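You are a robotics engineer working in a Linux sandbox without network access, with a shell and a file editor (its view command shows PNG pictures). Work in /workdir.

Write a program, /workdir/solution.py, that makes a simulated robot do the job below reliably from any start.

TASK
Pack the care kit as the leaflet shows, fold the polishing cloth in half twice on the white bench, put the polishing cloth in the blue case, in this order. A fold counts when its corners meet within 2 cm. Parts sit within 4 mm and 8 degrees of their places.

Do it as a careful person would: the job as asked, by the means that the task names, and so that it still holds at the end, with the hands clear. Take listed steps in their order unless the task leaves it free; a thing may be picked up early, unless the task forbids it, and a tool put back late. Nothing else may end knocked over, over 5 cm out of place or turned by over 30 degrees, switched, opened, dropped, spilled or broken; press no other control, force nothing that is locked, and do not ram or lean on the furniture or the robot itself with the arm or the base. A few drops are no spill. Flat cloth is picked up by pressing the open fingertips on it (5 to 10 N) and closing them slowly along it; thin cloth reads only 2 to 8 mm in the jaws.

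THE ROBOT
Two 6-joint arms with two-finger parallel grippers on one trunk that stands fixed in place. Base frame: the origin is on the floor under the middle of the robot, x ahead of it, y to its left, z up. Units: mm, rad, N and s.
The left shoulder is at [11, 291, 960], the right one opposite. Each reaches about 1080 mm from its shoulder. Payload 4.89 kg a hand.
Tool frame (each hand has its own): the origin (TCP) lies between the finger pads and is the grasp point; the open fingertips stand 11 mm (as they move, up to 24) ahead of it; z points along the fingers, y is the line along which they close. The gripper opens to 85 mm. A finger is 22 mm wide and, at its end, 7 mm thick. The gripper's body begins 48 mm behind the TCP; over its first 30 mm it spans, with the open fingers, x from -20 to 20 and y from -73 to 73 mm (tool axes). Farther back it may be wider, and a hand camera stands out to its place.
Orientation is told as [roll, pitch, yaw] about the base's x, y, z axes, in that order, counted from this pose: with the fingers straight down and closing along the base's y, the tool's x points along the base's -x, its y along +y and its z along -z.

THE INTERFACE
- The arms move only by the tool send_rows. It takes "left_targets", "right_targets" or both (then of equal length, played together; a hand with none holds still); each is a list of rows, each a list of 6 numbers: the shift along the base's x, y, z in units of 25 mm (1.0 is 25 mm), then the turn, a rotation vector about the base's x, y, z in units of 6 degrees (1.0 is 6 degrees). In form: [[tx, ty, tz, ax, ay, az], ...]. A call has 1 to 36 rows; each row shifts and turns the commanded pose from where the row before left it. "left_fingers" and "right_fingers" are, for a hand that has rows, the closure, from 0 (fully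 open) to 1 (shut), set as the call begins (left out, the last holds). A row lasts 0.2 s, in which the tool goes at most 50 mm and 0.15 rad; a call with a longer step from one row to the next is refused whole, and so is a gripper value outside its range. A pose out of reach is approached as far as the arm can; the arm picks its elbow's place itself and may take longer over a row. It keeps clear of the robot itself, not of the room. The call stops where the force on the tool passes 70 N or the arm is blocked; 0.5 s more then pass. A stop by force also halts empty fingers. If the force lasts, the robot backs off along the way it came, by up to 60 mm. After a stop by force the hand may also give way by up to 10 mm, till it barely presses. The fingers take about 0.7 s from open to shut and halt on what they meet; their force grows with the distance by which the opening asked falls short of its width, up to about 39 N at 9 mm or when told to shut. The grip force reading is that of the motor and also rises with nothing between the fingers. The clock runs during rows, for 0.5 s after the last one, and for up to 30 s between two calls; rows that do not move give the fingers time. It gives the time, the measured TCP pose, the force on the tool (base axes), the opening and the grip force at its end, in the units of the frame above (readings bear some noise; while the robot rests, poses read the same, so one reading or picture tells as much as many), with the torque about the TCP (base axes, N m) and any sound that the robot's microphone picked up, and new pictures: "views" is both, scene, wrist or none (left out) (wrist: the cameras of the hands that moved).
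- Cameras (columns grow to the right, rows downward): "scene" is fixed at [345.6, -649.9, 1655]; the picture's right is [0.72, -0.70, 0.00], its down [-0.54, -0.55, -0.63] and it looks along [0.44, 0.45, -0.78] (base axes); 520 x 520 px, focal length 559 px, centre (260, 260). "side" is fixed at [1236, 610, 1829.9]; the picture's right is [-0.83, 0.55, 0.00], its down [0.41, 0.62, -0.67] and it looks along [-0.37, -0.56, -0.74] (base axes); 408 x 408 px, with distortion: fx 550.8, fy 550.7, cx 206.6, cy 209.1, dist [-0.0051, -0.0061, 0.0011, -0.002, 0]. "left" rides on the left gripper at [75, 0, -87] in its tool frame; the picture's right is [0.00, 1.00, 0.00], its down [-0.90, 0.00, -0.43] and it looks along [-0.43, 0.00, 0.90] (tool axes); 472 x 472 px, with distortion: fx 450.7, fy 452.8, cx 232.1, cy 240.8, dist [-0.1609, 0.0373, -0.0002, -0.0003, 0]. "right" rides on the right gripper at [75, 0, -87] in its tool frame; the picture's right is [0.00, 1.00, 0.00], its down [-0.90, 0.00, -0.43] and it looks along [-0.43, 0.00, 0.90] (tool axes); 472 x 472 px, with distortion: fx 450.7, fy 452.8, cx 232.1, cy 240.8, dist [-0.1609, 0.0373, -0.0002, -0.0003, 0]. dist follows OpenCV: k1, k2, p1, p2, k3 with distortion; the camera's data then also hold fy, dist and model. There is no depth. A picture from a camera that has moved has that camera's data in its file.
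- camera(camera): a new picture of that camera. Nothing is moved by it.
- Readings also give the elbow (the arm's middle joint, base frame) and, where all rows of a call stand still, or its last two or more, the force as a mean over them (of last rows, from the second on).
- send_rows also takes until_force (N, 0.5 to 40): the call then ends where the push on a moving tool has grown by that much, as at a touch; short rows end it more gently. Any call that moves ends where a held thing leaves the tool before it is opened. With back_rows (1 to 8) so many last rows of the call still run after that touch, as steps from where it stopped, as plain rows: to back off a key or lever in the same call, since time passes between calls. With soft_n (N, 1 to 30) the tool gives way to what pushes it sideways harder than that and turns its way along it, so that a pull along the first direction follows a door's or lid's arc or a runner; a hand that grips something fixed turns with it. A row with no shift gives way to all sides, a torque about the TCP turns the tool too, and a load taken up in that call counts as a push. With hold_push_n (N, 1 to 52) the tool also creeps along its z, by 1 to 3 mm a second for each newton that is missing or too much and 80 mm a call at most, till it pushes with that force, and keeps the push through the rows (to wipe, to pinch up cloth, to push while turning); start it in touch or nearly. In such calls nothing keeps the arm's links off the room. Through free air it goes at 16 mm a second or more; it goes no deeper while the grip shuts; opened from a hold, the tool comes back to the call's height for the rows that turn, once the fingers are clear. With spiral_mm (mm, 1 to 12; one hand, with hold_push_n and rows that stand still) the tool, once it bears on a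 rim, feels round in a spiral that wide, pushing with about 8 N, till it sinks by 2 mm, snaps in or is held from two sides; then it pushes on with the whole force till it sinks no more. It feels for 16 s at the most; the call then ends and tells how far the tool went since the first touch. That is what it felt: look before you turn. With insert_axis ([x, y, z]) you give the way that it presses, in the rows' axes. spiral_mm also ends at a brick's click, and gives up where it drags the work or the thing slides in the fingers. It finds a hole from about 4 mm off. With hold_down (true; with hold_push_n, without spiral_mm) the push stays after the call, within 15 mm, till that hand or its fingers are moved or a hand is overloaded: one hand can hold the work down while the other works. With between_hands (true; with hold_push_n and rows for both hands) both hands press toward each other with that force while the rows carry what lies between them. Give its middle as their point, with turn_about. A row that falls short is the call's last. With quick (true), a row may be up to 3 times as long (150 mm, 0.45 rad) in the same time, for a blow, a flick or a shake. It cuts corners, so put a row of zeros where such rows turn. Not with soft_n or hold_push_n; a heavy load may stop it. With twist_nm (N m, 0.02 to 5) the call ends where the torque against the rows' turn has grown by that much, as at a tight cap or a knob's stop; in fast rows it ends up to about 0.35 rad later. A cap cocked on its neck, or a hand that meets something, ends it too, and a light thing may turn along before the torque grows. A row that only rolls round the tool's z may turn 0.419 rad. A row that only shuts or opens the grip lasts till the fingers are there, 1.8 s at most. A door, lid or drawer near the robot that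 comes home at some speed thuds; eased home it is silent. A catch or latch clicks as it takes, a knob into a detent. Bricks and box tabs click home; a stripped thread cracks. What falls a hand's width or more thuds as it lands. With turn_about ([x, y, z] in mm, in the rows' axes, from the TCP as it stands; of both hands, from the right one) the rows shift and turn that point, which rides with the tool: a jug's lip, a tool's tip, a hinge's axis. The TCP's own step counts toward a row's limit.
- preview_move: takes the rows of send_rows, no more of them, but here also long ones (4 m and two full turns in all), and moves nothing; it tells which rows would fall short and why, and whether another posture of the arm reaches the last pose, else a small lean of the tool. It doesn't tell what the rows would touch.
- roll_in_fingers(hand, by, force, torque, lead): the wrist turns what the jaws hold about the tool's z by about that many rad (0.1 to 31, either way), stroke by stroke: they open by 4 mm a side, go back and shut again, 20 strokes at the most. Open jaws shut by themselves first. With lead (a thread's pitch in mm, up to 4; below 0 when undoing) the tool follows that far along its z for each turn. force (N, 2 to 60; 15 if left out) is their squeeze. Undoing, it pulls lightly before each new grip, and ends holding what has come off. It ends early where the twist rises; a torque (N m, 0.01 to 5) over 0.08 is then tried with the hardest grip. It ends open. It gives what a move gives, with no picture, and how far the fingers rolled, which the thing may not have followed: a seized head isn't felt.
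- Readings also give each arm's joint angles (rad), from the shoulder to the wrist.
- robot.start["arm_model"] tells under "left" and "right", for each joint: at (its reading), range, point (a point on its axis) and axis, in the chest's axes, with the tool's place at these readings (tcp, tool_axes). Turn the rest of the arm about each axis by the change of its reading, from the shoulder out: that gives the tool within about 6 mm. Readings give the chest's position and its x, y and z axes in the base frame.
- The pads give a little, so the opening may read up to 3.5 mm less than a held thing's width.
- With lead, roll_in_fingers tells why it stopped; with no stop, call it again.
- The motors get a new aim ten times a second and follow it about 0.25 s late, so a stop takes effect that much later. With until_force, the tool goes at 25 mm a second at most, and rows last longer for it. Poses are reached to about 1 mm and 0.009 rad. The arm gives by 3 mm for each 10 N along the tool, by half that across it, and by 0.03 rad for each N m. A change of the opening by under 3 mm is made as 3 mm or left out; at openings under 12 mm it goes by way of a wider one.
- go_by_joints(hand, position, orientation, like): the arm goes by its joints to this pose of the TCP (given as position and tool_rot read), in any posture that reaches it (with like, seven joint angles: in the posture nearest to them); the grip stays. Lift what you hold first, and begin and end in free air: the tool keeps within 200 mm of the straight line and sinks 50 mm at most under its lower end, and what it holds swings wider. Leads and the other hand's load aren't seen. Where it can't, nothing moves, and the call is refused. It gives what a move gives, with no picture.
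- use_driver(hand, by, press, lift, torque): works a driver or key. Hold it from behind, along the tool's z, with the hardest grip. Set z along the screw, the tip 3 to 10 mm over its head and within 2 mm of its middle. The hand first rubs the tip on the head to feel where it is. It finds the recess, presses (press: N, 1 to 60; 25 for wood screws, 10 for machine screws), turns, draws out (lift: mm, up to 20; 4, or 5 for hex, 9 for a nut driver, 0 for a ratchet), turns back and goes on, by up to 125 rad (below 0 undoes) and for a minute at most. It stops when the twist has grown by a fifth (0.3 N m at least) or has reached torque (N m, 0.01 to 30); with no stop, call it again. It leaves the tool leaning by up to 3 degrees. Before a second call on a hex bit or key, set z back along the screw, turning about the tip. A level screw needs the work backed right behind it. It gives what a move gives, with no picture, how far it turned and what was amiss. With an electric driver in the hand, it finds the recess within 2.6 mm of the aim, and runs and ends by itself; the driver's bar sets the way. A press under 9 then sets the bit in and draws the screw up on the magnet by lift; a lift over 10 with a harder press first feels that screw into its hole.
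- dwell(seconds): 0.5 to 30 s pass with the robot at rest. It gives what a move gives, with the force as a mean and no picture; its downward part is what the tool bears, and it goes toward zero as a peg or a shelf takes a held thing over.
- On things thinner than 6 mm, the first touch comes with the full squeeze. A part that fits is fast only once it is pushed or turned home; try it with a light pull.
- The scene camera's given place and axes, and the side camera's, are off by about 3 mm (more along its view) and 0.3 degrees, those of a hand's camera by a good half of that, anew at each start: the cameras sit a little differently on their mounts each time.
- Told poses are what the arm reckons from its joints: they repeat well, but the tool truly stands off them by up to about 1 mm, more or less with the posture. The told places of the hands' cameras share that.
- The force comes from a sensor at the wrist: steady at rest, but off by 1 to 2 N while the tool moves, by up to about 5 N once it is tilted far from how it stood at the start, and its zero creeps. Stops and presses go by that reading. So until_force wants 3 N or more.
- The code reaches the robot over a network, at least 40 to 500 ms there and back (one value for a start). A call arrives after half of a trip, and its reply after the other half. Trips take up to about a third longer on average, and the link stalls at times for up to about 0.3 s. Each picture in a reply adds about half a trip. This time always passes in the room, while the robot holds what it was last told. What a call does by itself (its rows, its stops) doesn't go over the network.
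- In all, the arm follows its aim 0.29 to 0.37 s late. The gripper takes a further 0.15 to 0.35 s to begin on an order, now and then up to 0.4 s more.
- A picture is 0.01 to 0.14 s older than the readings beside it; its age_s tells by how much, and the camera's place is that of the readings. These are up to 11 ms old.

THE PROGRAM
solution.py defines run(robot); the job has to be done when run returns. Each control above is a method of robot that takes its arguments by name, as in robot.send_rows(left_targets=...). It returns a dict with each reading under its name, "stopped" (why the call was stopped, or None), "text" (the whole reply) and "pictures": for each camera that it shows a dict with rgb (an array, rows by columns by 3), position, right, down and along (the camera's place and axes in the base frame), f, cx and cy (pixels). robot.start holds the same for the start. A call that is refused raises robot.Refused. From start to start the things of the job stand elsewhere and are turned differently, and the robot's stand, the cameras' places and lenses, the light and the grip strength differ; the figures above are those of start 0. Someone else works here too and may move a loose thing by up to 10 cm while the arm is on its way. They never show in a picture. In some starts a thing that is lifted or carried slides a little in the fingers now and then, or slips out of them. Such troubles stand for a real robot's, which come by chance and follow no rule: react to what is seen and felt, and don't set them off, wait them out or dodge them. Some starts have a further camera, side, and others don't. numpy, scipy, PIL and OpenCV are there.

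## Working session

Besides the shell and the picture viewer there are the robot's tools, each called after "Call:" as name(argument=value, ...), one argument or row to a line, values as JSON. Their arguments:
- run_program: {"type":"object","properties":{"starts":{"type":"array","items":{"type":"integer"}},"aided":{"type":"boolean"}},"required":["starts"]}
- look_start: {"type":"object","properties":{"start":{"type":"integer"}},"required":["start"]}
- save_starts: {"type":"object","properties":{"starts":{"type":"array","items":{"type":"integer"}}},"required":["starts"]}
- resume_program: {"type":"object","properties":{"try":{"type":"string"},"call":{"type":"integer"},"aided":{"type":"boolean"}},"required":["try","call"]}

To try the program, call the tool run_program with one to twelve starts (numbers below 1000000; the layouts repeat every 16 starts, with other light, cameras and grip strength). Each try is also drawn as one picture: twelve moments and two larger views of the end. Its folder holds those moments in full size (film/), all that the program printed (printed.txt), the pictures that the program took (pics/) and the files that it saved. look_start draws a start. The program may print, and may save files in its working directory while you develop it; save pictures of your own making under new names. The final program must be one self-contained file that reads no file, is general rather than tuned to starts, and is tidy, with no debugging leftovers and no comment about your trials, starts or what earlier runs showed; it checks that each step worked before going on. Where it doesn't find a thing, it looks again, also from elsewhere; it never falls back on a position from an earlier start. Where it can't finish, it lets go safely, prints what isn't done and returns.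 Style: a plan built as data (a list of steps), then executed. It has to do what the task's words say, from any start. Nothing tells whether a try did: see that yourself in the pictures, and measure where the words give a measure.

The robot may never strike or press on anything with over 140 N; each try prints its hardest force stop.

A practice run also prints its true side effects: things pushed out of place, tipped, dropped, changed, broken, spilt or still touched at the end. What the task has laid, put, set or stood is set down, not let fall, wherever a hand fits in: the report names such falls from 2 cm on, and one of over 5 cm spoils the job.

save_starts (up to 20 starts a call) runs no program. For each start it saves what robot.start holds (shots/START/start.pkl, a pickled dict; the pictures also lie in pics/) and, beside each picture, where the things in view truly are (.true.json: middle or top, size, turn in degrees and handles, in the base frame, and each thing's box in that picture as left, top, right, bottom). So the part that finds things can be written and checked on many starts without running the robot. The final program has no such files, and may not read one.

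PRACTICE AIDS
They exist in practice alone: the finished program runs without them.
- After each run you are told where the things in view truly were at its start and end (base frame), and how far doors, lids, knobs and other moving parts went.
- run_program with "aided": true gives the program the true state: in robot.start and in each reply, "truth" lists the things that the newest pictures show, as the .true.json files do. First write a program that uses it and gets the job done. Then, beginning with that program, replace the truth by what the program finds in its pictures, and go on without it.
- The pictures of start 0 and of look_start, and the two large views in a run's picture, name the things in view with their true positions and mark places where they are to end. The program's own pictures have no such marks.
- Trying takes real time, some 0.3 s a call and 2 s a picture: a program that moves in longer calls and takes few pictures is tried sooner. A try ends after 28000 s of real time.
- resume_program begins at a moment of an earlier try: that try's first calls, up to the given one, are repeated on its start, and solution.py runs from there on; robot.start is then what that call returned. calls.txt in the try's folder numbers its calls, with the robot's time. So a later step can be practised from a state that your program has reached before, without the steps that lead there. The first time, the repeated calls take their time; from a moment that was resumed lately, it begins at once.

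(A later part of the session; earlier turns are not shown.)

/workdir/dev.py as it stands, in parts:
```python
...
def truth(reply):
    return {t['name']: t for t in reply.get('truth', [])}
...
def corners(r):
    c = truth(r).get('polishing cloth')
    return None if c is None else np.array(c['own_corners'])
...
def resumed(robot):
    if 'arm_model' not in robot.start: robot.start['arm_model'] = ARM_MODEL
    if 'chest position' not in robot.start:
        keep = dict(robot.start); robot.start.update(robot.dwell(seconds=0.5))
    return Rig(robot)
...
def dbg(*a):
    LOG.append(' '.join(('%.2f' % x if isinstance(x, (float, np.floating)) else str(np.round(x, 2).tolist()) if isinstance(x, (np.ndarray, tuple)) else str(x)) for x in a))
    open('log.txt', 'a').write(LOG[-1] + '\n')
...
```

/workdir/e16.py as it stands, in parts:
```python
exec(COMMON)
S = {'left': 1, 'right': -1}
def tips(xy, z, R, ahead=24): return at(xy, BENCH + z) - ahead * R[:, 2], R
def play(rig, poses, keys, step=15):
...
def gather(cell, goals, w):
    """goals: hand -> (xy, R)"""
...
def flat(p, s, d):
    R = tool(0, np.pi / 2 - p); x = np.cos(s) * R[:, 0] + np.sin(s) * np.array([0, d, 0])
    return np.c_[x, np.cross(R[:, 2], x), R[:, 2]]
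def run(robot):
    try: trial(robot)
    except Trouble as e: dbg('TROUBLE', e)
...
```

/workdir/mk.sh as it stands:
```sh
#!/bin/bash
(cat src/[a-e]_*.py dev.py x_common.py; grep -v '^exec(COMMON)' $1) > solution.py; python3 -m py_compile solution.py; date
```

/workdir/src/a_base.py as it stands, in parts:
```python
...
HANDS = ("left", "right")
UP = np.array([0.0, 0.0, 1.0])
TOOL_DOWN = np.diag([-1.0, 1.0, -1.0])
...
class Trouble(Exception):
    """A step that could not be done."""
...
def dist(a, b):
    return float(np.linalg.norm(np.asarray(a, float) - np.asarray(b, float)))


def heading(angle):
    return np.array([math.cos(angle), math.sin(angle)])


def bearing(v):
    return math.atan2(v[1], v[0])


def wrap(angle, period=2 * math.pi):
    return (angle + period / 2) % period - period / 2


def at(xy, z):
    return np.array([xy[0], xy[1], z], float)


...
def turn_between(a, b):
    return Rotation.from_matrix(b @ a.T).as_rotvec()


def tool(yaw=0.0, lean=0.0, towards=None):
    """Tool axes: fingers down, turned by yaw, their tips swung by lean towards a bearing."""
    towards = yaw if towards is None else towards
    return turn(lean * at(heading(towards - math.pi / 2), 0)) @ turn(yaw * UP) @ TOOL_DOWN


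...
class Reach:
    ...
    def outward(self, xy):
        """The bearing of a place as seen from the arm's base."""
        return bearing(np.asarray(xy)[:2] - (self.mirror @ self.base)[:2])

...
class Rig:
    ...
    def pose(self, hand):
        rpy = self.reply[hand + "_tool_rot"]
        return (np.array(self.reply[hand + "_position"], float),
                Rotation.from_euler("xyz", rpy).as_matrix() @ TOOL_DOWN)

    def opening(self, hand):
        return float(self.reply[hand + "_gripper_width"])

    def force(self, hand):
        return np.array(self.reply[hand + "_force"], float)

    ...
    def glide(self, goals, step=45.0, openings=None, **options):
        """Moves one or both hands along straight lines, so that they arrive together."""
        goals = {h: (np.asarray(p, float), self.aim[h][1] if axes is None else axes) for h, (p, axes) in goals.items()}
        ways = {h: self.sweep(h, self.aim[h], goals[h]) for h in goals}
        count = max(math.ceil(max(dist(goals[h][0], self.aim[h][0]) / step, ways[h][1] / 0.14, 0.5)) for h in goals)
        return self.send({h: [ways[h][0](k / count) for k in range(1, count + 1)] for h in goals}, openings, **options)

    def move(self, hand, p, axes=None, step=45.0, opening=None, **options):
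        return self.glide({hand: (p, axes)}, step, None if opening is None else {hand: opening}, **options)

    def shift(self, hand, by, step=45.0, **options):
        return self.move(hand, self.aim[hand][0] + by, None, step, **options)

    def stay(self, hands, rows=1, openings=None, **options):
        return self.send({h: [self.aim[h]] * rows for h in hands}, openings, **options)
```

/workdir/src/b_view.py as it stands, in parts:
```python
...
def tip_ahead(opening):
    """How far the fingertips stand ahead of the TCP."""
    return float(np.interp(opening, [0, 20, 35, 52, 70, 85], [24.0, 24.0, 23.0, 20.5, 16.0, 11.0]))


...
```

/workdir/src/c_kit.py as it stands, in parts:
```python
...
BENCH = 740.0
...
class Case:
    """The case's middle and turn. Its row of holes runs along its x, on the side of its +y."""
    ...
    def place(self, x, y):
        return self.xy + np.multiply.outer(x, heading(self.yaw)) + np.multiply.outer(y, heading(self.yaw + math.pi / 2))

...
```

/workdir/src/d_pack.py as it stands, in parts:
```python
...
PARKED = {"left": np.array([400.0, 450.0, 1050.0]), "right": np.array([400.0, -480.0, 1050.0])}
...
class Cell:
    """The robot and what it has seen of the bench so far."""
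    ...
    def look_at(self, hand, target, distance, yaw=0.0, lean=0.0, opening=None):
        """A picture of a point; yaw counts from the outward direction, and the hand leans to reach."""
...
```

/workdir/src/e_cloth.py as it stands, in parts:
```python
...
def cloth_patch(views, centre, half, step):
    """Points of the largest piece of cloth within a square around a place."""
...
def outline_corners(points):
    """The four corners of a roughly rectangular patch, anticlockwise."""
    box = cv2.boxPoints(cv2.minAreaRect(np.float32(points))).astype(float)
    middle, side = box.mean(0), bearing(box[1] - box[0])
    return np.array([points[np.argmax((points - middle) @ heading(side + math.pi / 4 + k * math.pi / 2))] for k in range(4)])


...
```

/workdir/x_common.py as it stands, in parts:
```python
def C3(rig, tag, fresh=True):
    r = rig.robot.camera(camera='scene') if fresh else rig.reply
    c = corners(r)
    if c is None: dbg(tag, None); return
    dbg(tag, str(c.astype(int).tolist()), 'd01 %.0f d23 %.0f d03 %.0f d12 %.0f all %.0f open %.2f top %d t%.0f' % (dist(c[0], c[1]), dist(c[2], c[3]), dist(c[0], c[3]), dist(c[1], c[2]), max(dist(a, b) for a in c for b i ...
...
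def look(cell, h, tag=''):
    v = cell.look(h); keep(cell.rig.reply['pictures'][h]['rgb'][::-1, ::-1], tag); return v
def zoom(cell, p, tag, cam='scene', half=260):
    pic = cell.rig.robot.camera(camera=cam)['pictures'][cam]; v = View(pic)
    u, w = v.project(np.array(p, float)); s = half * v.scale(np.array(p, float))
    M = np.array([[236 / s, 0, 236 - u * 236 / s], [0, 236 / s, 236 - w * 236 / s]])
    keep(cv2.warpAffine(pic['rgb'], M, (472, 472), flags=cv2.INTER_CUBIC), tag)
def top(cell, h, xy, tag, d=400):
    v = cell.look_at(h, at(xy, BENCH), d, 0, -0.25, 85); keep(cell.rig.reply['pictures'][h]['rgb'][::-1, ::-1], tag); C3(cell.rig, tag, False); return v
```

Call:
run_program(
  starts=[16,18,22,23],
  aided=true,
)

```text
start 16: the program crashed; ended at 79 s after 36 calls; force stops 0; side effects: ck cloth is still touched; picture: runs/020_start16/film.png
truly, at the start (base frame, mm): care case middle [815.0, -401.0, 752.0], turned -85.0 degrees; glass cleaner bottle middle [970.0, -164.0, 778.0], turned -120.0 degrees; brass gland middle [699.0, -196.0, 759.0], turned -137.0 degrees; grease tub middle [870.0, -186.0, 758.0], turned 66.0 degrees; stopping plug middle [612.0, -363.0, 754.0], turned 4.0 degrees; drying capsule middle [622.0, -228.0, 761.0], turned 98.0 degrees; touch-up paint pot middle [768.0, -155.0, 758.0], turned 46.0 degrees; polishing cloth middle [798.0, 104.0, 741.0], its own corners [[606.0, 265.0, 741.0], [640.0, -77.0, 741.0], [980.0, -50.0, 741.0], [947.0, 291.0, 741.0]], 100% lying open; white bench top [907.0, -50.0, 740.0], turned -90.0 degrees; blue case top [784.0, -404.0, 744.0], turned -85.0 degrees
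truly, at the end (base frame, mm): care case middle [815.0, -401.0, 752.0], turned -85.0 degrees; glass cleaner bottle middle [970.0, -164.0, 778.0], turned -120.0 degrees; brass gland middle [699.0, -196.0, 759.0], turned -137.0 degrees; grease tub middle [870.0, -186.0, 758.0], turned 66.0 degrees; stopping plug middle [612.0, -363.0, 754.0], turned 4.0 degrees; drying capsule middle [622.0, -228.0, 761.0], turned 98.0 degrees; touch-up paint pot middle [768.0, -155.0, 758.0], turned 46.0 degrees; polishing cloth middle [618.0, 126.0, 743.0], its own corners [[549.0, 303.0, 742.0], [541.0, -31.0, 743.0], [545.0, -46.0, 741.0], [544.0, 294.0, 741.0]], 48% lying open; white bench top [907.0, -50.0, 740.0], turned -90.0 degrees; blue case top [784.0, -404.0, 744.0], turned -85.0 degrees
Traceback (most recent call last):
  File "solution.py", line 1198, in run
    try: trial(robot)
         ~~~~~^^^^^^^
  File "solution.py", line 1229, in trial
    play(rig, pair, [(0, 0, 2, 0, q, 0), (0, 0, 20, 26, q, 2), (0, 0, 186, 194, q, 2)]); C3(rig, 'lift'); zoom(cell, at((G + N) / 2, 830), 'lift')
    ~~~~^^^^^^^^^^^^^^^^^^^^^^^^^^^^^^^^^^^^^^^^^^^^^^^^^^^^^^^^^^^^^^^^^^^^^^^^^^^^^^^
  File "solution.py", line 1181, in play
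    if not rig.send(paths):
           ~~~~~~~~^^^^^^^
  File "solution.py", line 158, in send
    self.reply = self.robot.send_rows(**call)
                 ~~~~~~~~~~~~~~~~~~~~^^^^^^^^
Refused: row 1 steps farther than a row can; nothing moved

start 18: the program crashed; ended at 90 s after 36 calls; force stops 0; side effects: ck cloth is still touched; picture: runs/020_start18/film.png
truly, at the start (base frame, mm): care case middle [700.0, -385.0, 752.0], turned 85.0 degrees; glass cleaner bottle middle [508.0, -124.0, 778.0], turned -10.0 degrees; brass gland middle [578.0, -185.0, 759.0], turned -127.0 degrees; grease tub middle [732.0, -196.0, 758.0], turned 38.0 degrees; stopping plug middle [501.0, -244.0, 754.0], turned 58.0 degrees; drying capsule middle [671.0, -187.0, 761.0], turned 70.0 degrees; touch-up paint pot middle [767.0, -131.0, 758.0], turned -59.0 degrees; polishing cloth middle [673.0, 155.0, 741.0], its own corners [[532.0, 362.0, 741.0], [471.0, 24.0, 741.0], [806.0, -43.0, 741.0], [867.0, 295.0, 741.0]], 100% lying open; white bench top [807.0, 0.0, 740.0], turned -90.0 degrees; blue case top [731.0, -387.0, 744.0], turned 85.0 degrees
truly, at the end (base frame, mm): care case middle [700.0, -385.0, 752.0], turned 85.0 degrees; glass cleaner bottle middle [508.0, -124.0, 778.0], turned -10.0 degrees; brass gland middle [578.0, -185.0, 759.0], turned -127.0 degrees; grease tub middle [732.0, -196.0, 758.0], turned 38.0 degrees; stopping plug middle [501.0, -244.0, 754.0], turned 58.0 degrees; drying capsule middle [671.0, -187.0, 761.0], turned 70.0 degrees; touch-up paint pot middle [767.0, -131.0, 758.0], turned -59.0 degrees; polishing cloth middle [516.0, 176.0, 743.0], its own corners [[442.0, 354.0, 743.0], [437.0, 17.0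, 742.0], [439.0, 4.0, 738.0], [438.0, 347.0, 737.0]], 49% lying open; white bench top [807.0, 0.0, 740.0], turned -90.0 degrees; blue case top [731.0, -387.0, 744.0], turned 85.0 degrees
Traceback (most recent call last):
  File "solution.py", line 1198, in run
    try: trial(robot)
         ~~~~~^^^^^^^
  File "solution.py", line 1229, in trial
    play(rig, pair, [(0, 0, 2, 0, q, 0), (0, 0, 20, 26, q, 2), (0, 0, 186, 194, q, 2)]); C3(rig, 'lift'); zoom(cell, at((G + N) / 2, 830), 'lift')
    ~~~~^^^^^^^^^^^^^^^^^^^^^^^^^^^^^^^^^^^^^^^^^^^^^^^^^^^^^^^^^^^^^^^^^^^^^^^^^^^^^^^
  File "solution.py", line 1181, in play
    if not rig.send(paths):
           ~~~~~~~~^^^^^^^
  File "solution.py", line 158, in send
    self.reply = self.robot.send_rows(**call)
                 ~~~~~~~~~~~~~~~~~~~~^^^^^^^^
Refused: row 1 steps farther than a row can; nothing moved

start 22: the program crashed; ended at 75 s after 37 calls; force stops 0; side effects: ck cloth is still touched; picture: runs/020_start22/film.png
truly, at the start (base frame, mm): care case middle [740.0, -456.0, 752.0], turned -23.0 degrees; glass cleaner bottle middle [768.0, -183.0, 778.0], turned 35.0 degrees; brass gland middle [574.0, -163.0, 759.0], turned -7.0 degrees; grease tub middle [964.0, -234.0, 758.0], turned 131.0 degrees; stopping plug middle [858.0, -147.0, 754.0], turned -122.0 degrees; drying capsule middle [864.0, -227.0, 761.0], turned -180.0 degrees; touch-up paint pot middle [685.0, -150.0, 758.0], turned -164.0 degrees; polishing cloth middle [777.0, 79.0, 741.0], its own corners [[591.0, 247.0, 741.0], [612.0, -96.0, 741.0], [953.0, -82.0, 741.0], [933.0, 261.0, 741.0]], 100% lying open; white bench top [907.0, -50.0, 740.0], turned -90.0 degrees; blue case top [728.0, -485.0, 744.0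], turned -23.0 degrees
truly, at the end (base frame, mm): care case middle [740.0, -456.0, 752.0], turned -23.0 degrees; glass cleaner bottle middle [768.0, -183.0, 778.0], turned 35.0 degrees; brass gland middle [574.0, -163.0, 759.0], turned -7.0 degrees; grease tub middle [964.0, -234.0, 758.0], turned 131.0 degrees; stopping plug middle [858.0, -147.0, 754.0], turned -122.0 degrees; drying capsule middle [864.0, -227.0, 761.0], turned -180.0 degrees; touch-up paint pot middle [685.0, -150.0, 758.0], turned -164.0 degrees; polishing cloth middle [620.0, 100.0, 744.0], its own corners [[550.0, 275.0, 741.0], [545.0, -50.0, 744.0], [542.0, -71.0, 740.0], [546.0, 270.0, 741.0]], 46% lying open; white bench top [907.0, -50.0, 740.0], turned -90.0 degrees; blue case top [728.0, -485.0, 744.0], turned -23.0 degrees
Traceback (most recent call last):
  File "solution.py", line 1198, in run
    try: trial(robot)
         ~~~~~^^^^^^^
  File "solution.py", line 1229, in trial
    play(rig, pair, [(0, 0, 2, 0, q, 0), (0, 0, 20, 26, q, 2), (0, 0, 186, 194, q, 2)]); C3(rig, 'lift'); zoom(cell, at((G + N) / 2, 830), 'lift')
    ~~~~^^^^^^^^^^^^^^^^^^^^^^^^^^^^^^^^^^^^^^^^^^^^^^^^^^^^^^^^^^^^^^^^^^^^^^^^^^^^^^^
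  File "solution.py", line 1181, in play
    if not rig.send(paths):
           ~~~~~~~~^^^^^^^
  File "solution.py", line 158, in send
    self.reply = self.robot.send_rows(**call)
                 ~~~~~~~~~~~~~~~~~~~~^^^^^^^^
Refused: row 1 steps farther than a row can; nothing moved

start 23: the program crashed; ended at 74 s after 36 calls; force stops 0; side effects: ck cloth is still touched; picture: runs/020_start23/film.png
truly, at the start (base frame, mm): care case middle [656.0, -445.0, 752.0], turned 1.0 degrees; glass cleaner bottle middle [845.0, -246.0, 778.0], turned -112.0 degrees; brass gland middle [688.0, -246.0, 759.0], turned 56.0 degrees; grease tub middle [819.0, -182.0, 758.0], turned -77.0 degrees; stopping plug middle [733.0, -193.0, 754.0], turned 159.0 degrees; drying capsule middle [868.0, -390.0, 761.0], turned 100.0 degrees; touch-up paint pot middle [559.0, -234.0, 758.0], turned 43.0 degrees; polishing cloth middle [650.0, 48.0, 741.0], its own corners [[459.0, 209.0, 741.0], [491.0, -132.0, 741.0], [832.0, -107.0, 741.0], [800.0, 235.0, 741.0]], 100% lying open; white bench top [807.0, -100.0, 740.0], turned -90.0 degrees; blue case top [656.0, -476.0, 744.0], turned 1.0 degrees; leaflet middle [996.0, -98.0, 873.0], turned -93.0 degrees
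truly, at the end (base frame, mm): care case middle [656.0, -445.0, 752.0], turned 1.0 degrees; glass cleaner bottle middle [845.0, -246.0, 778.0], turned -112.0 degrees; brass gland middle [688.0, -246.0, 759.0], turned 56.0 degrees; grease tub middle [819.0, -182.0, 758.0], turned -77.0 degrees; stopping plug middle [733.0, -193.0, 754.0], turned 159.0 degrees; drying capsule middle [868.0, -390.0, 761.0], turned 100.0 degrees; touch-up paint pot middle [559.0, -234.0, 758.0], turned 43.0 degrees; polishing cloth middle [520.0, 67.0, 744.0], its own corners [[452.0, 238.0, 744.0], [446.0, -87.0, 744.0], [441.0, -102.0, 740.0], [445.0, 240.0, 740.0]], 49% lying open; white bench top [807.0, -100.0, 740.0], turned -90.0 degrees; blue case top [656.0, -476.0, 744.0], turned 1.0 degrees; leaflet middle [996.0, -98.0, 873.0], turned -93.0 degrees
Traceback (most recent call last):
  File "solution.py", line 1198, in run
    try: trial(robot)
         ~~~~~^^^^^^^
  File "solution.py", line 1229, in trial
    play(rig, pair, [(0, 0, 2, 0, q, 0), (0, 0, 20, 26, q, 2), (0, 0, 186, 194, q, 2)]); C3(rig, 'lift'); zoom(cell, at((G + N) / 2, 830), 'lift')
    ~~~~^^^^^^^^^^^^^^^^^^^^^^^^^^^^^^^^^^^^^^^^^^^^^^^^^^^^^^^^^^^^^^^^^^^^^^^^^^^^^^^
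  File "solution.py", line 1181, in play
    if not rig.send(paths):
           ~~~~~~~~^^^^^^^
  File "solution.py", line 158, in send
    self.reply = self.robot.send_rows(**call)
                 ~~~~~~~~~~~~~~~~~~~~^^^^^^^^
Refused: row 1 steps farther than a row can; nothing moved
```

```bash
cd /workdir; for d in runs/020_*; do echo == $d; cut -c1-260 $d/log.txt; done
```

```text
== runs/020_start16
variant 2 40 0.20 O
  shut None [4.5, 2.6, 765.7, 6.6] [5.2, 3.4, 765.8, 7.0]
laid [[533, 306, 740], [531, -37, 739], [534, -47, 737], [534, 293, 737]] d01 343 d23 340 d03 13 d12 11 all 353 open 0.51 top 754 t36
fold1 [[533, 307, 739], [530, -37, 736], [534, -47, 735], [534, 293, 735]] d01 344 d23 340 d03 15 d12 11 all 354 open 0.51 top 753 t48
near -22.00 far [697.56, 121.25] 142.56 ym 129.00
slack [217.53, -0.52, 1.69]
False False [0.585, 0.86, 0.0, 2.475, 4.557, 2.122, 1.646]
False
faces 0.00 [-1.3, 1.1, 1.3]
  shut None [7.5, 8.6, 766.8, 7.0]
shut2 [[549, 303, 742], [541, -31, 743], [545, -46, 741], [544, 294, 741]] d01 334 d23 340 d03 10 d12 16 all 349 open 0.48 top 765 t78
== runs/020_start18
variant 6 40 0.20 C
  shut None [2.7, 6.2, 766.0, 6.3] [2.3, 33.3, 765.5, 7.7]
laid [[434, 357, 740], [431, 13, 740], [434, 4, 737], [435, 346, 736]] d01 344 d23 342 d03 12 d12 10 all 353 open 0.51 top 753 t38
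fold1 [[434, 357, 740], [430, 14, 736], [434, 4, 736], [435, 346, 735]] d01 343 d23 342 d03 12 d12 11 all 353 open 0.51 top 753 t52
near -22.00 far [596.66, 173.5] 141.66 ym 180.25
slack [140.38, -0.55, 1.69]
False False [-0.26, -0.726, 0.0, 2.765, 2.649, 1.414, 0.501]
False
faces 0.00 [-0.4, 0.7, -0.2]
  shut None [6.1, 16.9, 766.1, 6.2]
shut2 [[442, 354, 743], [437, 17, 742], [439, 4, 738], [438, 347, 737]] d01 337 d23 343 d03 10 d12 14 all 350 open 0.49 top 775 t88
== runs/020_start22
variant 6 52 0.10 O
  shut None [3.1, 2.4, 765.9, 6.2] [4.4, 3.3, 765.5, 7.2]
laid [[534, 280, 741], [531, -63, 741], [535, -72, 738], [536, 270, 736]] d01 343 d23 342 d03 11 d12 10 all 352 open 0.50 top 753 t34
fold1 [[534, 281, 740], [531, -63, 739], [535, -72, 737], [536, 270, 736]] d01 344 d23 342 d03 12 d12 10 all 353 open 0.51 top 752 t46
near -24.00 far [699.54, 97.5] 144.54 ym 104.00
slack [258.37, -0.59, 1.64]
False False [0.606, 0.855, 0.0, 2.464, 4.559, 2.149, 1.564]
False
faces 0.00 [-1.3, -2.5, -2.2]
  shut None [7.5, 17.4, 766.8, 6.7]
shut2 [[550, 275, 741], [545, -50, 744], [542, -71, 740], [546, 270, 741]] d01 325 d23 341 d03 6 d12 22 all 346 open 0.46 top 783 t74
== runs/020_start23
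variant 2 40 0.30 O
  shut None [2.4, 14.7, 765.4, 8.7] [2.0, 38.7, 765.5, 6.1]
laid [[434, 249, 741], [434, -95, 742], [433, -103, 738], [436, 238, 736]] d01 344 d23 341 d03 12 d12 9 all 352 open 0.50 top 754 t34
fold1 [[434, 249, 740], [433, -95, 740], [434, -103, 737], [436, 238, 736]] d01 344 d23 341 d03 12 d12 9 all 352 open 0.51 top 752 t45
near -27.00 far [596.6, 68.25] 141.60 ym 72.25
slack [185.08, -0.78, 1.88]
False False [0.955, 0.806, 0.0, 2.45, 4.28, 2.445, 1.958]
False
faces 0.00 [-0.8, 3.1, 0.2]
  shut None [1.6, 38.8, 765.8, 5.7]
shut2 [[452, 238, 744], [446, -87, 744], [441, -102, 740], [445, 240, 740]] d01 325 d23 342 d03 8 d12 16 all 342 open 0.49 top 770 t74
```

```bash
cd /workdir; python - <<'E'
s=open('e16.py').read()
head=s[:s.index("def run(robot):")].replace('exec(COMMON)\n','')
open('x_common.py','a').write(head)
E
cat > e17.py <<'E'
def prev(rig, h, poses):
    rows = []; was = rig.aim[h]
    for p, R in poses:
        rows.append([float(v) for v in (*((p - was[0]) / 25), *(np.degrees(turn_between(was[1], R)) / 6))]); was = (p, R)
    r = rig.robot.preview_move(**{h + '_targets': rows}); return r['text'] if 'text' in r else r
def rpy(R): return [float(v) for v in Rotation.from_matrix(R @ TOOL_DOWN.T).as_euler('xyz')]
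def run(robot):
    try: trial(robot)
    except Trouble as e: dbg('TROUBLE', e)
def trial(robot):
    resumed(robot); cell = Cell(robot); rig = cell.rig
    rig.glide({h: (PARKED[h], tool()) for h in HANDS})
    r = robot.camera(camera='scene'); T0 = truth(r); C = corners(r)[:, :2]; edge = T0['white bench']['top'][0] - 352
    key = int(T0['care case']['centre'][0]); q = np.pi / 2
    if key == 815:
        for e, y in ((405, 280), (405, 80), (455, 170), (605, 110)):
            for p in (0.8, 0.5, 0.2):
                dbg(e, y, p, prev(rig, 'left', [tips((e - 50, y), 200, tool(0, 0.5)), tips((e - 50, y), 100, flat(p, 0, 1)), tips((e - 50, y), 0, flat(p, 0, 1)), tips((e - 50, y), 0, flat(p, q, 1)), tips((e - 4, y), 0, flat(p, q, 1))]))
        R = flat(0.2, q, 1); P0 = tips((edge - 80, 150), 150, R)[0]
        j = rig.reply['left_joint angles']; dbg(j)
        r = robot.go_by_joints(hand='left', position=[float(v) for v in P0], orientation=rpy(R), like=[0.5, 0.3, 0, 2.3, 0.9, -2.0, -1.57]); dbg(r['text']); rig.reply = r; rig.aim['left'] = rig.pose('left')
        zoom(cell, P0, 'flip', half=500); zoom(cell, P0, 'flip', 'side', half=500) if 'side' in robot.start['pictures'] else 0
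        for e, y in ((405, 280), (405, 80), (455, 170), (605, 110)):
            dbg(e, y, prev(rig, 'left', [tips((e - 50, y), 100, R), tips((e - 50, y), 0, R), tips((e - 4, y), 0, R), tips((e - 4, y), 190, R), tips((e + 30, y - 130), 190, R), tips((e + 30, y), 90, flat(0.2, 2.4, 1)), tips((e + 30, y + 100), 16, flat(0.2, 3.1, 1)), tips((e - 30, y + 100), 16, flat(0.2, 3.1, 1))]))
        r = robot.go_by_joints(hand='left', position=[400., 450., 1050.], orientation=[0., 0., 0.], like=j); dbg(r['text'])
        return
    l, r = (C[0] + C[3]) / 2, (C[1] + C[2]) / 2
    c, phi, W = (l + r) / 2, bearing(l - r), dist(l, r) / 2 - 14; y = c[1] + 20
    gather(cell, {h: (c + S[h] * W * heading(phi), tool(phi + (np.pi if h == 'left' else 0))) for h in HANDS}, 38)
    W1 = W - 1
    play(rig, bar, [(*c, phi, W, 2), (*c, phi, W1, 20), (*c, phi, W1, 186), (edge + 10, y, q, W1, 186), (edge + 20, y, q, W1, 166), (edge + 70, y, q, W1, 136), (edge + 145, y, q, W1, 70), (edge + 205, y, q, W1, 25), (edge + 225, y, q, W1, 6)])
    rig.stay(HANDS, 4, {h: 22 for h in HANDS}); rig.glide({h: (rig.aim[h][0] + 35 * UP, None) for h in HANDS}, 8); rig.glide({h: (at(rig.aim[h][0], 900), None) for h in HANDS})
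    rig.move('right', PARKED['right'], tool()); C3(rig, 'fold1'); h = 'left'
    V = {700: [(36, 3, 0.06), (36, 3, 0.0), (50, 3, 0.05), (50, 15, 0.1)], 740: [(50, 3, 0.0), (30, 3, 0.1), (60, 20, 0.03), (36, 3, 0.15)], 656: [(44, 10, 0.06), (44, 3, 0.1), (60, 3, 0.03), (60, 3, -0.05)]}[key]
    for (w, gap, tilt), dy in zip(V, (0, 80, -80, 0)):
        v = cell.look_at(h, at((edge + 70, y + dy), BENCH), 260, 0, -0.2, 85)
        pts = cloth_patch([v], np.array([edge + 80, y + dy]), 60, 0.5); x0 = pts[np.abs(pts[:, 1] - y - dy) < 11][:, 0].min()
        R = tool(q, tilt, 0.0); G = np.array([x0 - gap + w / 2, y + dy]); dbg('edge gather', w, gap, tilt, x0)
        rig.move(h, *tips(G, 60, R), opening=w); rig.move(h, *tips(G, 4, R), 15); rig.stay([h], 4, hold_push_n=8)
        for k in [x for x in (52, 44, 34, 24, 14) if x < w - 5] + [0]:
            rig.stay([h], 2 if k else 6, {h: k}, hold_push_n=8)
        dbg('  shut', rig.reply['stopped'], rig.opening(h)); look(cell, h, f'{w} {gap} {tilt}')
        rig.move(h, *tips(G + [5, 0], 45, R), 10); dbg('  up', rig.opening(h)); look(cell, h, 'up'); C3(rig, 'up', False)
        rig.move(h, *tips(G - [gap - w / 2, 0] * np.array([-1, 0]), 8, R), 10); rig.stay([h], 3, {h: 30}); rig.shift(h, UP * 50, 15)
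E
./mk.sh e17.py
```

```text
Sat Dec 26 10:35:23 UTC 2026
```

Call:
run_program(
  starts=[16,18,22,23],
  aided=true,
)

```text
start 16: the program ran to its end; ended at 15 s after 22 calls; force stops 0; side effects: none; picture: runs/021_start16/film.png
truly, at the start (base frame, mm): care case middle [815.0, -401.0, 752.0], turned -85.0 degrees; glass cleaner bottle middle [970.0, -164.0, 778.0], turned -120.0 degrees; brass gland middle [699.0, -196.0, 759.0], turned -137.0 degrees; grease tub middle [870.0, -186.0, 758.0], turned 66.0 degrees; stopping plug middle [612.0, -363.0, 754.0], turned 4.0 degrees; drying capsule middle [622.0, -228.0, 761.0], turned 98.0 degrees; touch-up paint pot middle [768.0, -155.0, 758.0], turned 46.0 degrees; polishing cloth middle [798.0, 104.0, 741.0], its own corners [[606.0, 265.0, 741.0], [640.0, -77.0, 741.0], [980.0, -50.0, 741.0], [947.0, 291.0, 741.0]], 100% lying open; white bench top [907.0, -50.0, 740.0], turned -90.0 degrees; blue case top [784.0, -404.0, 744.0], turned -85.0 degrees
truly, at the end (base frame, mm): care case middle [815.0, -401.0, 752.0], turned -85.0 degrees; glass cleaner bottle middle [970.0, -164.0, 778.0], turned -120.0 degrees; brass gland middle [699.0, -196.0, 759.0], turned -137.0 degrees; grease tub middle [870.0, -186.0, 758.0], turned 66.0 degrees; stopping plug middle [612.0, -363.0, 754.0], turned 4.0 degrees; drying capsule middle [622.0, -228.0, 761.0], turned 98.0 degrees; touch-up paint pot middle [768.0, -155.0, 758.0], turned 46.0 degrees; polishing cloth middle [798.0, 104.0, 741.0], its own corners [[606.0, 265.0, 741.0], [640.0, -77.0, 741.0], [980.0, -50.0, 741.0], [947.0, 291.0, 741.0]], 100% lying open; white bench top [907.0, -50.0, 740.0], turned -90.0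 degrees; blue case top [784.0, -404.0, 744.0], turned -85.0 degrees

start 18: the program ran to its end; ended at 203 s after 79 calls; force stops 0; side effects: none; picture: runs/021_start18/film.png
truly, at the start (base frame, mm): care case middle [700.0, -385.0, 752.0], turned 85.0 degrees; glass cleaner bottle middle [508.0, -124.0, 778.0], turned -10.0 degrees; brass gland middle [578.0, -185.0, 759.0], turned -127.0 degrees; grease tub middle [732.0, -196.0, 758.0], turned 38.0 degrees; stopping plug middle [501.0, -244.0, 754.0], turned 58.0 degrees; drying capsule middle [671.0, -187.0, 761.0], turned 70.0 degrees; touch-up paint pot middle [767.0, -131.0, 758.0], turned -59.0 degrees; polishing cloth middle [673.0, 155.0, 741.0], its own corners [[532.0, 362.0, 741.0], [471.0, 24.0, 741.0], [806.0, -43.0, 741.0], [867.0, 295.0, 741.0]], 100% lying open; white bench top [807.0, 0.0, 740.0], turned -90.0 degrees; blue case top [731.0, -387.0, 744.0], turned 85.0 degrees
truly, at the end (base frame, mm): care case middle [700.0, -385.0, 752.0], turned 85.0 degrees; glass cleaner bottle middle [508.0, -124.0, 778.0], turned -10.0 degrees; brass gland middle [578.0, -185.0, 759.0], turned -127.0 degrees; grease tub middle [732.0, -196.0, 758.0], turned 38.0 degrees; stopping plug middle [501.0, -244.0, 754.0], turned 58.0 degrees; drying capsule middle [671.0, -187.0, 761.0], turned 70.0 degrees; touch-up paint pot middle [767.0, -131.0, 758.0], turned -59.0 degrees; polishing cloth middle [560.0, 177.0, 744.0], its own corners [[451.0, 335.0, 741.0], [482.0, 66.0, 742.0], [520.0, 7.0, 741.0], [517.0, 343.0, 741.0]], 51% lying open; white bench top [807.0, 0.0, 740.0], turned -90.0 degrees; blue case top [731.0, -387.0, 744.0], turned 85.0 degrees

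start 22: the program ran to its end; ended at 176 s after 80 calls; force stops 0; side effects: none; picture: runs/021_start22/film.png
truly, at the start (base frame, mm): care case middle [740.0, -456.0, 752.0], turned -23.0 degrees; glass cleaner bottle middle [768.0, -183.0, 778.0], turned 35.0 degrees; brass gland middle [574.0, -163.0, 759.0], turned -7.0 degrees; grease tub middle [964.0, -234.0, 758.0], turned 131.0 degrees; stopping plug middle [858.0, -147.0, 754.0], turned -122.0 degrees; drying capsule middle [864.0, -227.0, 761.0], turned -180.0 degrees; touch-up paint pot middle [685.0, -150.0, 758.0], turned -164.0 degrees; polishing cloth middle [777.0, 79.0, 741.0], its own corners [[591.0, 247.0, 741.0], [612.0, -96.0, 741.0], [953.0, -82.0, 741.0], [933.0, 261.0, 741.0]], 100% lying open; white bench top [907.0, -50.0, 740.0], turned -90.0 degrees; blue case top [728.0, -485.0, 744.0], turned -23.0 degrees
truly, at the end (base frame, mm): care case middle [740.0, -456.0, 752.0], turned -23.0 degrees; glass cleaner bottle middle [768.0, -183.0, 778.0], turned 35.0 degrees; brass gland middle [574.0, -163.0, 759.0], turned -7.0 degrees; grease tub middle [964.0, -234.0, 758.0], turned 131.0 degrees; stopping plug middle [858.0, -147.0, 754.0], turned -122.0 degrees; drying capsule middle [864.0, -227.0, 761.0], turned -180.0 degrees; touch-up paint pot middle [685.0, -150.0, 758.0], turned -164.0 degrees; polishing cloth middle [641.0, 101.0, 747.0], its own corners [[566.0, 268.0, 741.0], [563.0, -20.0, 741.0], [603.0, -67.0, 741.0], [610.0, 256.0, 741.0]], 46% lying open; white bench top [907.0, -50.0, 740.0], turned -90.0 degrees; blue case top [728.0, -485.0, 744.0], turned -23.0 degrees

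start 23: the program ran to its end; ended at 184 s after 83 calls; force stops 0; side effects: none; picture: runs/021_start23/film.png
truly, at the start (base frame, mm): care case middle [656.0, -445.0, 752.0], turned 1.0 degrees; glass cleaner bottle middle [845.0, -246.0, 778.0], turned -112.0 degrees; brass gland middle [688.0, -246.0, 759.0], turned 56.0 degrees; grease tub middle [819.0, -182.0, 758.0], turned -77.0 degrees; stopping plug middle [733.0, -193.0, 754.0], turned 159.0 degrees; drying capsule middle [868.0, -390.0, 761.0], turned 100.0 degrees; touch-up paint pot middle [559.0, -234.0, 758.0], turned 43.0 degrees; polishing cloth middle [650.0, 48.0, 741.0], its own corners [[459.0, 209.0, 741.0], [491.0, -132.0, 741.0], [832.0, -107.0, 741.0], [800.0, 235.0, 741.0]], 100% lying open; white bench top [807.0, -100.0, 740.0], turned -90.0 degrees; blue case top [656.0, -476.0, 744.0], turned 1.0 degrees; leaflet middle [996.0, -98.0, 873.0], turned -93.0 degrees
truly, at the end (base frame, mm): care case middle [656.0, -445.0, 752.0], turned 1.0 degrees; glass cleaner bottle middle [845.0, -246.0, 778.0], turned -112.0 degrees; brass gland middle [688.0, -246.0, 759.0], turned 56.0 degrees; grease tub middle [819.0, -182.0, 758.0], turned -77.0 degrees; stopping plug middle [733.0, -193.0, 754.0], turned 159.0 degrees; drying capsule middle [868.0, -390.0, 761.0], turned 100.0 degrees; touch-up paint pot middle [559.0, -234.0, 758.0], turned 43.0 degrees; polishing cloth middle [548.0, 67.0, 748.0], its own corners [[464.0, 213.0, 741.0], [447.0, -39.0, 725.0], [523.0, -103.0, 741.0], [524.0, 236.0, 741.0]], 45% lying open; white bench top [807.0, -100.0, 740.0], turned -90.0 degrees; blue case top [656.0, -476.0, 744.0], turned 1.0 degrees
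```

```bash
cd /workdir; for d in runs/021_*; do echo == $d; cut -c1-420 $d/log.txt | grep -v "^right_\|^chest\|_force\|_moment\|_gripper"; done
```

```text
== runs/021_start16
405 280 0.80 left hand would fall short: row 2, 3, 4, 5 (row 2: the arm would meet the robot's body; short by 85.0 mm and 0.209 rad; another posture of the arm reaches the last pose)
405 280 0.50 left hand would fall short: row 2, 3, 4, 5 (row 2: the arm would meet the robot's body; short by 96.0 mm and 0.506 rad; another posture of the arm reaches the last pose)
405 280 0.20 left hand would fall short: row 2, 3, 4, 5 (row 2: the arm would meet the robot's body; short by 106.0 mm and 0.803 rad; no clear posture reaches the last pose from here; it does with the tool turned by [0.0, 0.262, 0.0] rad about the base axes)
405 80 0.80 every row is in reach
405 80 0.50 left hand would fall short: row 3, 4, 5 (row 3: the arm would meet the robot's body; short by 67.0 mm and 0.0 rad; no clear posture reaches the last pose from here; it does with the tool turned by [0.0, 0.262, 0.0] rad about the base axes)
405 80 0.20 left hand would fall short: row 2, 3, 4, 5 (row 2: the arm would meet the robot's body; short by 20.0 mm and 0.157 rad; no clear posture reaches the last pose from here)
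455 170 0.80 every row is in reach
455 170 0.50 left hand would fall short: row 3, 4, 5 (row 3: the arm would meet the robot's body; short by 80.0 mm and 0.0 rad; no clear posture reaches the last pose from here; it does with the tool turned by [-0.122, 0.0, -0.227] rad about the base axes)
455 170 0.20 left hand would fall short: row 2, 3, 4, 5 (row 2: the arm would meet the robot's body; short by 23.0 mm and 0.157 rad; no clear posture reaches the last pose from here; it does with the tool turned by [-0.035, 0.192, -0.175] rad about the base axes)
605 110 0.80 every row is in reach
605 110 0.50 every row is in reach
605 110 0.20 every row is in reach
[-0.494, -0.426, 0.0, 2.14, 1.716, 1.566, -0.494]
time_s: 9.2
left_position: [451.5, 149.9, 894.3]
left_tool_rot: [1.372, 0.0, -1.575]
left_joint angles: [0.604, 0.234, 0.0, 2.358, 0.782, -2.157, 1.703]
left_elbow: [137.0, 358.1, 1373.0]
405 280 left hand would fall short: row 1, 2, 3, 4, 5, 6, 7, 8 (row 1: the arm would meet the robot's body; short by 56.0 mm and 0.0 rad; no clear posture reaches the last pose from here)
405 80 left hand would fall short: row 1, 2, 3, 4, 5, 6, 7, 8 (row 1: the arm would meet the robot's body; short by 21.0 mm and 0.0 rad; no clear posture reaches the last pose from here; it does with the tool turned by [0.0, 0.262, -0.017] rad about the base axes)
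455 170 left hand would fall short: row 2, 3, 7, 8 (row 2: the arm would meet the robot's body; short by 50.0 mm and 0.0 rad; no clear posture reaches the last pose from here; it does with the tool turned by [0.0, 0.262, -0.017] rad about the base axes)
605 110 every row is in reach
time_s: 15.2
left_position: [399.9, 450.0, 1049.7]
left_tool_rot: [-0.005, -0.002, 0.0]
left_joint angles: [-0.496, -0.422, 0.0, 2.136, 1.712, 1.566, -0.496]
left_elbow: [-90.1, 330.9, 1347.8]
== runs/021_start18
  shut None [2.7, 5.9, 765.9, 8.6] [4.8, 3.8, 765.3, 7.2]
fold1 [[522, 357, 742], [520, 13, 743], [523, 3, 741], [523, 346, 741]] d01 344 d23 343 d03 11 d12 11 all 354 open 0.53 top 753 t47
edge gather 36 3 0.06 511.00
  shut None 2.70
  up 2.10
up [[501, 342, 741], [499, 26, 744], [520, 10, 741], [518, 336, 741]] d01 316 d23 326 d03 18 d12 27 all 333 open 0.49 top 793 t77
edge gather 36 3 0.00 506.00
  shut None 4.00
  up 2.30
up [[484, 330, 762], [493, 24, 741], [520, 7, 741], [517, 343, 741]] d01 307 d23 336 d03 41 d12 32 all 336 open 0.49 top 795 t115
edge gather 50 3 0.05 500.00
  shut None 7.60
  up 7.10
up [[474, 347, 741], [488, 71, 752], [520, 7, 741], [517, 343, 741]] d01 277 d23 336 d03 43 d12 72 all 343 open 0.50 top 799 t154
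edge gather 50 15 0.10 492.50
  shut None 4.80
  up 2.30
up [[452, 334, 741], [482, 66, 741], [520, 7, 741], [517, 343, 741]] d01 270 d23 336 d03 66 d12 70 all 336 open 0.50 top 803 t196
== runs/021_start22
  shut None [2.9, 4.5, 765.8, 8.4] [4.4, 3.4, 765.7, 7.1]
fold1 [[622, 280, 742], [621, -64, 743], [624, -73, 741], [625, 271, 741]] d01 344 d23 344 d03 10 d12 10 all 353 open 0.52 top 753 t42
edge gather 50 3 0.00 610.00
  shut None 3.10
  up 3.10
up [[597, 260, 741], [595, -48, 747], [615, -63, 741], [616, 258, 741]] d01 308 d23 321 d03 19 d12 26 all 324 open 0.47 top 803 t71
edge gather 30 3 0.10 600.50
  shut None 4.40
  up 2.10
up [[584, 262, 778], [587, -51, 742], [613, -71, 741], [614, 257, 741]] d01 315 d23 328 d03 48 d12 33 all 336 open 0.47 top 798 t103
edge gather 60 20 0.03 588.00
  shut None 7.50
  up 7.30
up [[573, 267, 741], [573, -11, 745], [613, -71, 741], [614, 257, 741]] d01 278 d23 328 d03 42 d12 72 all 340 open 0.47 top 790 t141
edge gather 36 3 0.15 575.00
  shut None 4.70
  up 4.70
up [[567, 265, 741], [564, -20, 741], [602, -62, 741], [611, 256, 741]] d01 285 d23 318 d03 45 d12 57 all 329 open 0.46 top 792 t171
== runs/021_start23
  shut None [2.0, 38.5, 765.5, 9.8] [2.8, 4.8, 765.6, 6.6]
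fold1 [[523, 249, 742], [523, -95, 744], [523, -104, 741], [526, 239, 741]] d01 344 d23 343 d03 10 d12 9 all 353 open 0.53 top 753 t41
edge gather 44 10 0.06 512.00
  shut None 3.20
  up 1.60
up [[497, 232, 741], [501, -83, 743], [523, -103, 741], [524, 236, 741]] d01 315 d23 339 d03 27 d12 30 all 339 open 0.50 top 794 t68
edge gather 44 3 0.10 502.50
  shut None 3.20
  up 2.40
up [[483, 223, 763], [493, -85, 741], [523, -103, 741], [524, 236, 741]] d01 309 d23 339 d03 48 d12 35 all 339 open 0.50 top 793 t103
edge gather 60 3 0.03 498.50
  shut None 4.40
  up 2.40
up [[468, 236, 741], [483, -44, 767], [523, -103, 741], [524, 236, 741]] d01 282 d23 339 d03 56 d12 76 all 343 open 0.50 top 806 t141
edge gather 60 3 -0.05 487.50
  shut None 4.00
  up 3.60
up [[464, 214, 741], [450, -43, 741], [523, -103, 741], [524, 236, 741]] d01 257 d23 339 d03 64 d12 94 all 339 open 0.45 top 813 t179
```

```bash
cd /workdir; cat > e18.py <<'E'
def run(robot):
    try: trial(robot)
    except Trouble as e: dbg('TROUBLE', e)
def hem_pinch(cell, h, N, R):
    """N: the point of the bench's edge; the lower fingertip comes up just outside it."""
    rig = cell.rig
    up = R[:, 1] * np.sign(R[2, 1])
    def pose(out, z, w): return at(N - [out, 0], BENCH + z) + up * w / 2 - R[:, 2] * tip_ahead(w), R
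    ok = rig.move(h, *pose(45, 90, 56), opening=56) and rig.move(h, *pose(40, -32, 56), 25) and rig.move(h, *pose(4, -32, 56), 10)
    if not ok: dbg('hem', rig.reply['stopped'], rig.pose(h)[0], rig.reply[h + '_joint angles']); raise Trouble('reach')
    look(cell, h, 'under')
    rig.move(h, *pose(3, 2, 56), 8)
    for w in (40, 24, 10): rig.move(h, *pose(3, 2, w), opening=w)
    rig.stay([h], 1, {h: 0}); dbg('faces', rig.opening(h), rig.force(h)); look(cell, h, 'pinch')
    p, _ = rig.aim[h]; t = p + 24 * R[:, 2]
    return t[:2], t[2] - BENCH
def trial(robot):
    resumed(robot); cell = Cell(robot); rig = cell.rig
    rig.glide({h: (PARKED[h], tool()) for h in HANDS})
    r = robot.camera(camera='scene'); T0 = truth(r); C = corners(r)[:, :2]; edge = T0['white bench']['top'][0] - 352
    cc = T0['care case']; case = Case(np.array(cc['centre'][:2]), np.radians(cc['yaw']))
    inset, slack, roll, way = {815: (4, 6, 0, 'O'), 700: (6, 10, 0, 'C'), 771: (4, 6, 0.5, 'C'), 740: (8, 3, 0, 'O'), 656: (6, 6, 0.5, 'O'), 787: (2, 10, 0, 'C'), 750: (2, 40, 0.2, 'O')}[int(cc['centre'][0])]; dbg('variant', inset, slack, roll, way)
    pitch = 0.8
    l, r = (C[0] + C[3]) / 2, (C[1] + C[2]) / 2
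    c, phi, W = (l + r) / 2, bearing(l - r), dist(l, r) / 2 - 14; y = min(c[1] + 20, 150); q = np.pi / 2
    gather(cell, {h: (c + S[h] * W * heading(phi), tool(phi + (np.pi if h == 'left' else 0))) for h in HANDS}, 38)
    W1 = W - 1
    play(rig, bar, [(*c, phi, W, 2), (*c, phi, W1, 20), (*c, phi, W1, 186), (edge - 25, y, q, W1, 186), (edge - 25, y, q, W1, 60), (edge + 10, y, q, W1, 28), (edge + 100, y, q, W1, 20), (edge + 135, y, q, W1, 6)])
    rig.stay(HANDS, 4, {h: 22 for h in HANDS}); rig.glide({h: (rig.aim[h][0] + 35 * UP, None) for h in HANDS}, 8); rig.glide({h: (at(rig.aim[h][0], 900), None) for h in HANDS})
    rig.move('left', PARKED['left'], tool()); v = top(cell, 'right', np.array([edge + 60, y]), 'fold1'); C = corners(rig.reply)[:, :2]
    ym = C[:, 1].mean(); pts = cloth_patch([v], np.array([edge + 60, y]), 220, 1.0); band = pts[np.abs(pts[:, 1] - ym) < 15]
    O = np.array([band[:, 0].max() - 1, y])
    dbg('near', band[:, 0].min() - edge, 'far', O, O[0] - edge, 'ym', ym)
    d = 1
    rig.move('right', *tips(O, 160, tool()))
    N, zn = hem_pinch(cell, 'left', np.array([edge, ym]), flat(pitch, q, d))
    G = O - [inset, 0]
    gather(cell, {'right': (G, tool())}, 38); C3(rig, 'shut2')
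    def pair(dx, dy, z, zn, s, slack):
        return {'left': tips(N + [dx + slack, dy], zn, flat(pitch, s, d)), 'right': tips(G + [dx, dy], z, tool())}
    play(rig, pair, [(0, 0, 2, zn, q, 0), (0, 0, 20, 24, q, slack / 2), (0, 0, 186, 190, q, slack)]); C3(rig, 'lift'); zoom(cell, at((G + N) / 2, 830), 'lift')
    h0 = -d * 130; k = slack; s = lambda t: q + (roll - q) * t
    play(rig, pair, [(0, 0, 186, 190, q, k), (38, h0, 186, 190, q, k), (38, h0 + d * 10, 166, 170, q, k), (38, h0 + d * 60, 136, 140, s(.25), k), (38, h0 + d * 135, 70, 75, s(.6), k), (38, h0 + d * 195, 25, 30, s(.9), k), (38, h0 + d * 225, 8, 13, s(1), k)], 12)
    C3(rig, 'laid2'); zoom(cell, at((G + N) / 2, 750), 'laid2'); look(cell, 'left', 'laid2')
    rig.stay(['left'], 4, {'left': 13}); rig.shift('left', -45 * rig.aim['left'][1][:, 2], 8); C3(rig, 'out')
    rig.stay(['right'], 4, {'right': 22}); rig.shift('right', UP * 35, 8); rig.shift('left', UP * 150); rig.move('left', PARKED['left'], tool())
    v = top(cell, 'right', (G + N) / 2 + [38, 0], 'fold2', 300); C = corners(rig.reply)[:, :2]
    K = outline_corners(cloth_patch([v], (G + N) / 2 + [38, 0], 200, 1.0)); k = np.argmin([dist(p, C.mean(0)) for p in K]); k = k if way == 'C' else (k + 2) % 4
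    h = 'right'; rad = rig.reach[h].outward(K[k])
    a = bearing(K[(k + 2) % 4] - K[k]); p = K[k] + 14 * heading(a); flip = 0 if abs(wrap(a - rad)) < 2 else np.pi; a = wrap(a + flip); dbg('K', K, k, a)
    gather(cell, {h: (p, tool(a))}, 60); look(cell, h, 'got')
    one = lambda x, y, a, z: {h: tips((x, y), z, tool(a))}
    e = heading(a + flip)
    play(rig, one, [(*p, a, 2), (*(p + 10 * e), a, 40), (*(p + 80 * e), a, 255)]); C3(rig, 'up'); zoom(cell, at(p + 80 * e, 880), 'up')
    m = case.place(0, -31)
    b = max((case.yaw + j for j in (np.pi / 4, 3 * np.pi / 4)), key=lambda b: min(rig.reach[h].slack(*tips(m + t * heading(b), z, tool(0))) for t, z in ((150, 255), (-115, 10))))
    e2 = heading(b); b = wrap(b + flip); dbg('b', b)
    play(rig, one, [(*(p + 80 * e), a, 255), (*(p + 80 * e), a, 320), (*(m + 140 * e2), b, 320)], 30)
    play(rig, one, [(*(m + 140 * e2), b, 320), (*(m + 140 * e2), b, 240), (*(m + 95 * e2), b, 205), (*(m + 0 * e2), b, 130), (*(m - 85 * e2), b, 40), (*(m - 108 * e2), b, 14)], 12); C3(rig, 'in')
    rig.stay([h], 4, {h: 24}); rig.shift(h, UP * 40, 8); top(cell, h, m, 'case', 300)
E
./mk.sh e18.py
```

```text
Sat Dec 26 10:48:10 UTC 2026
```

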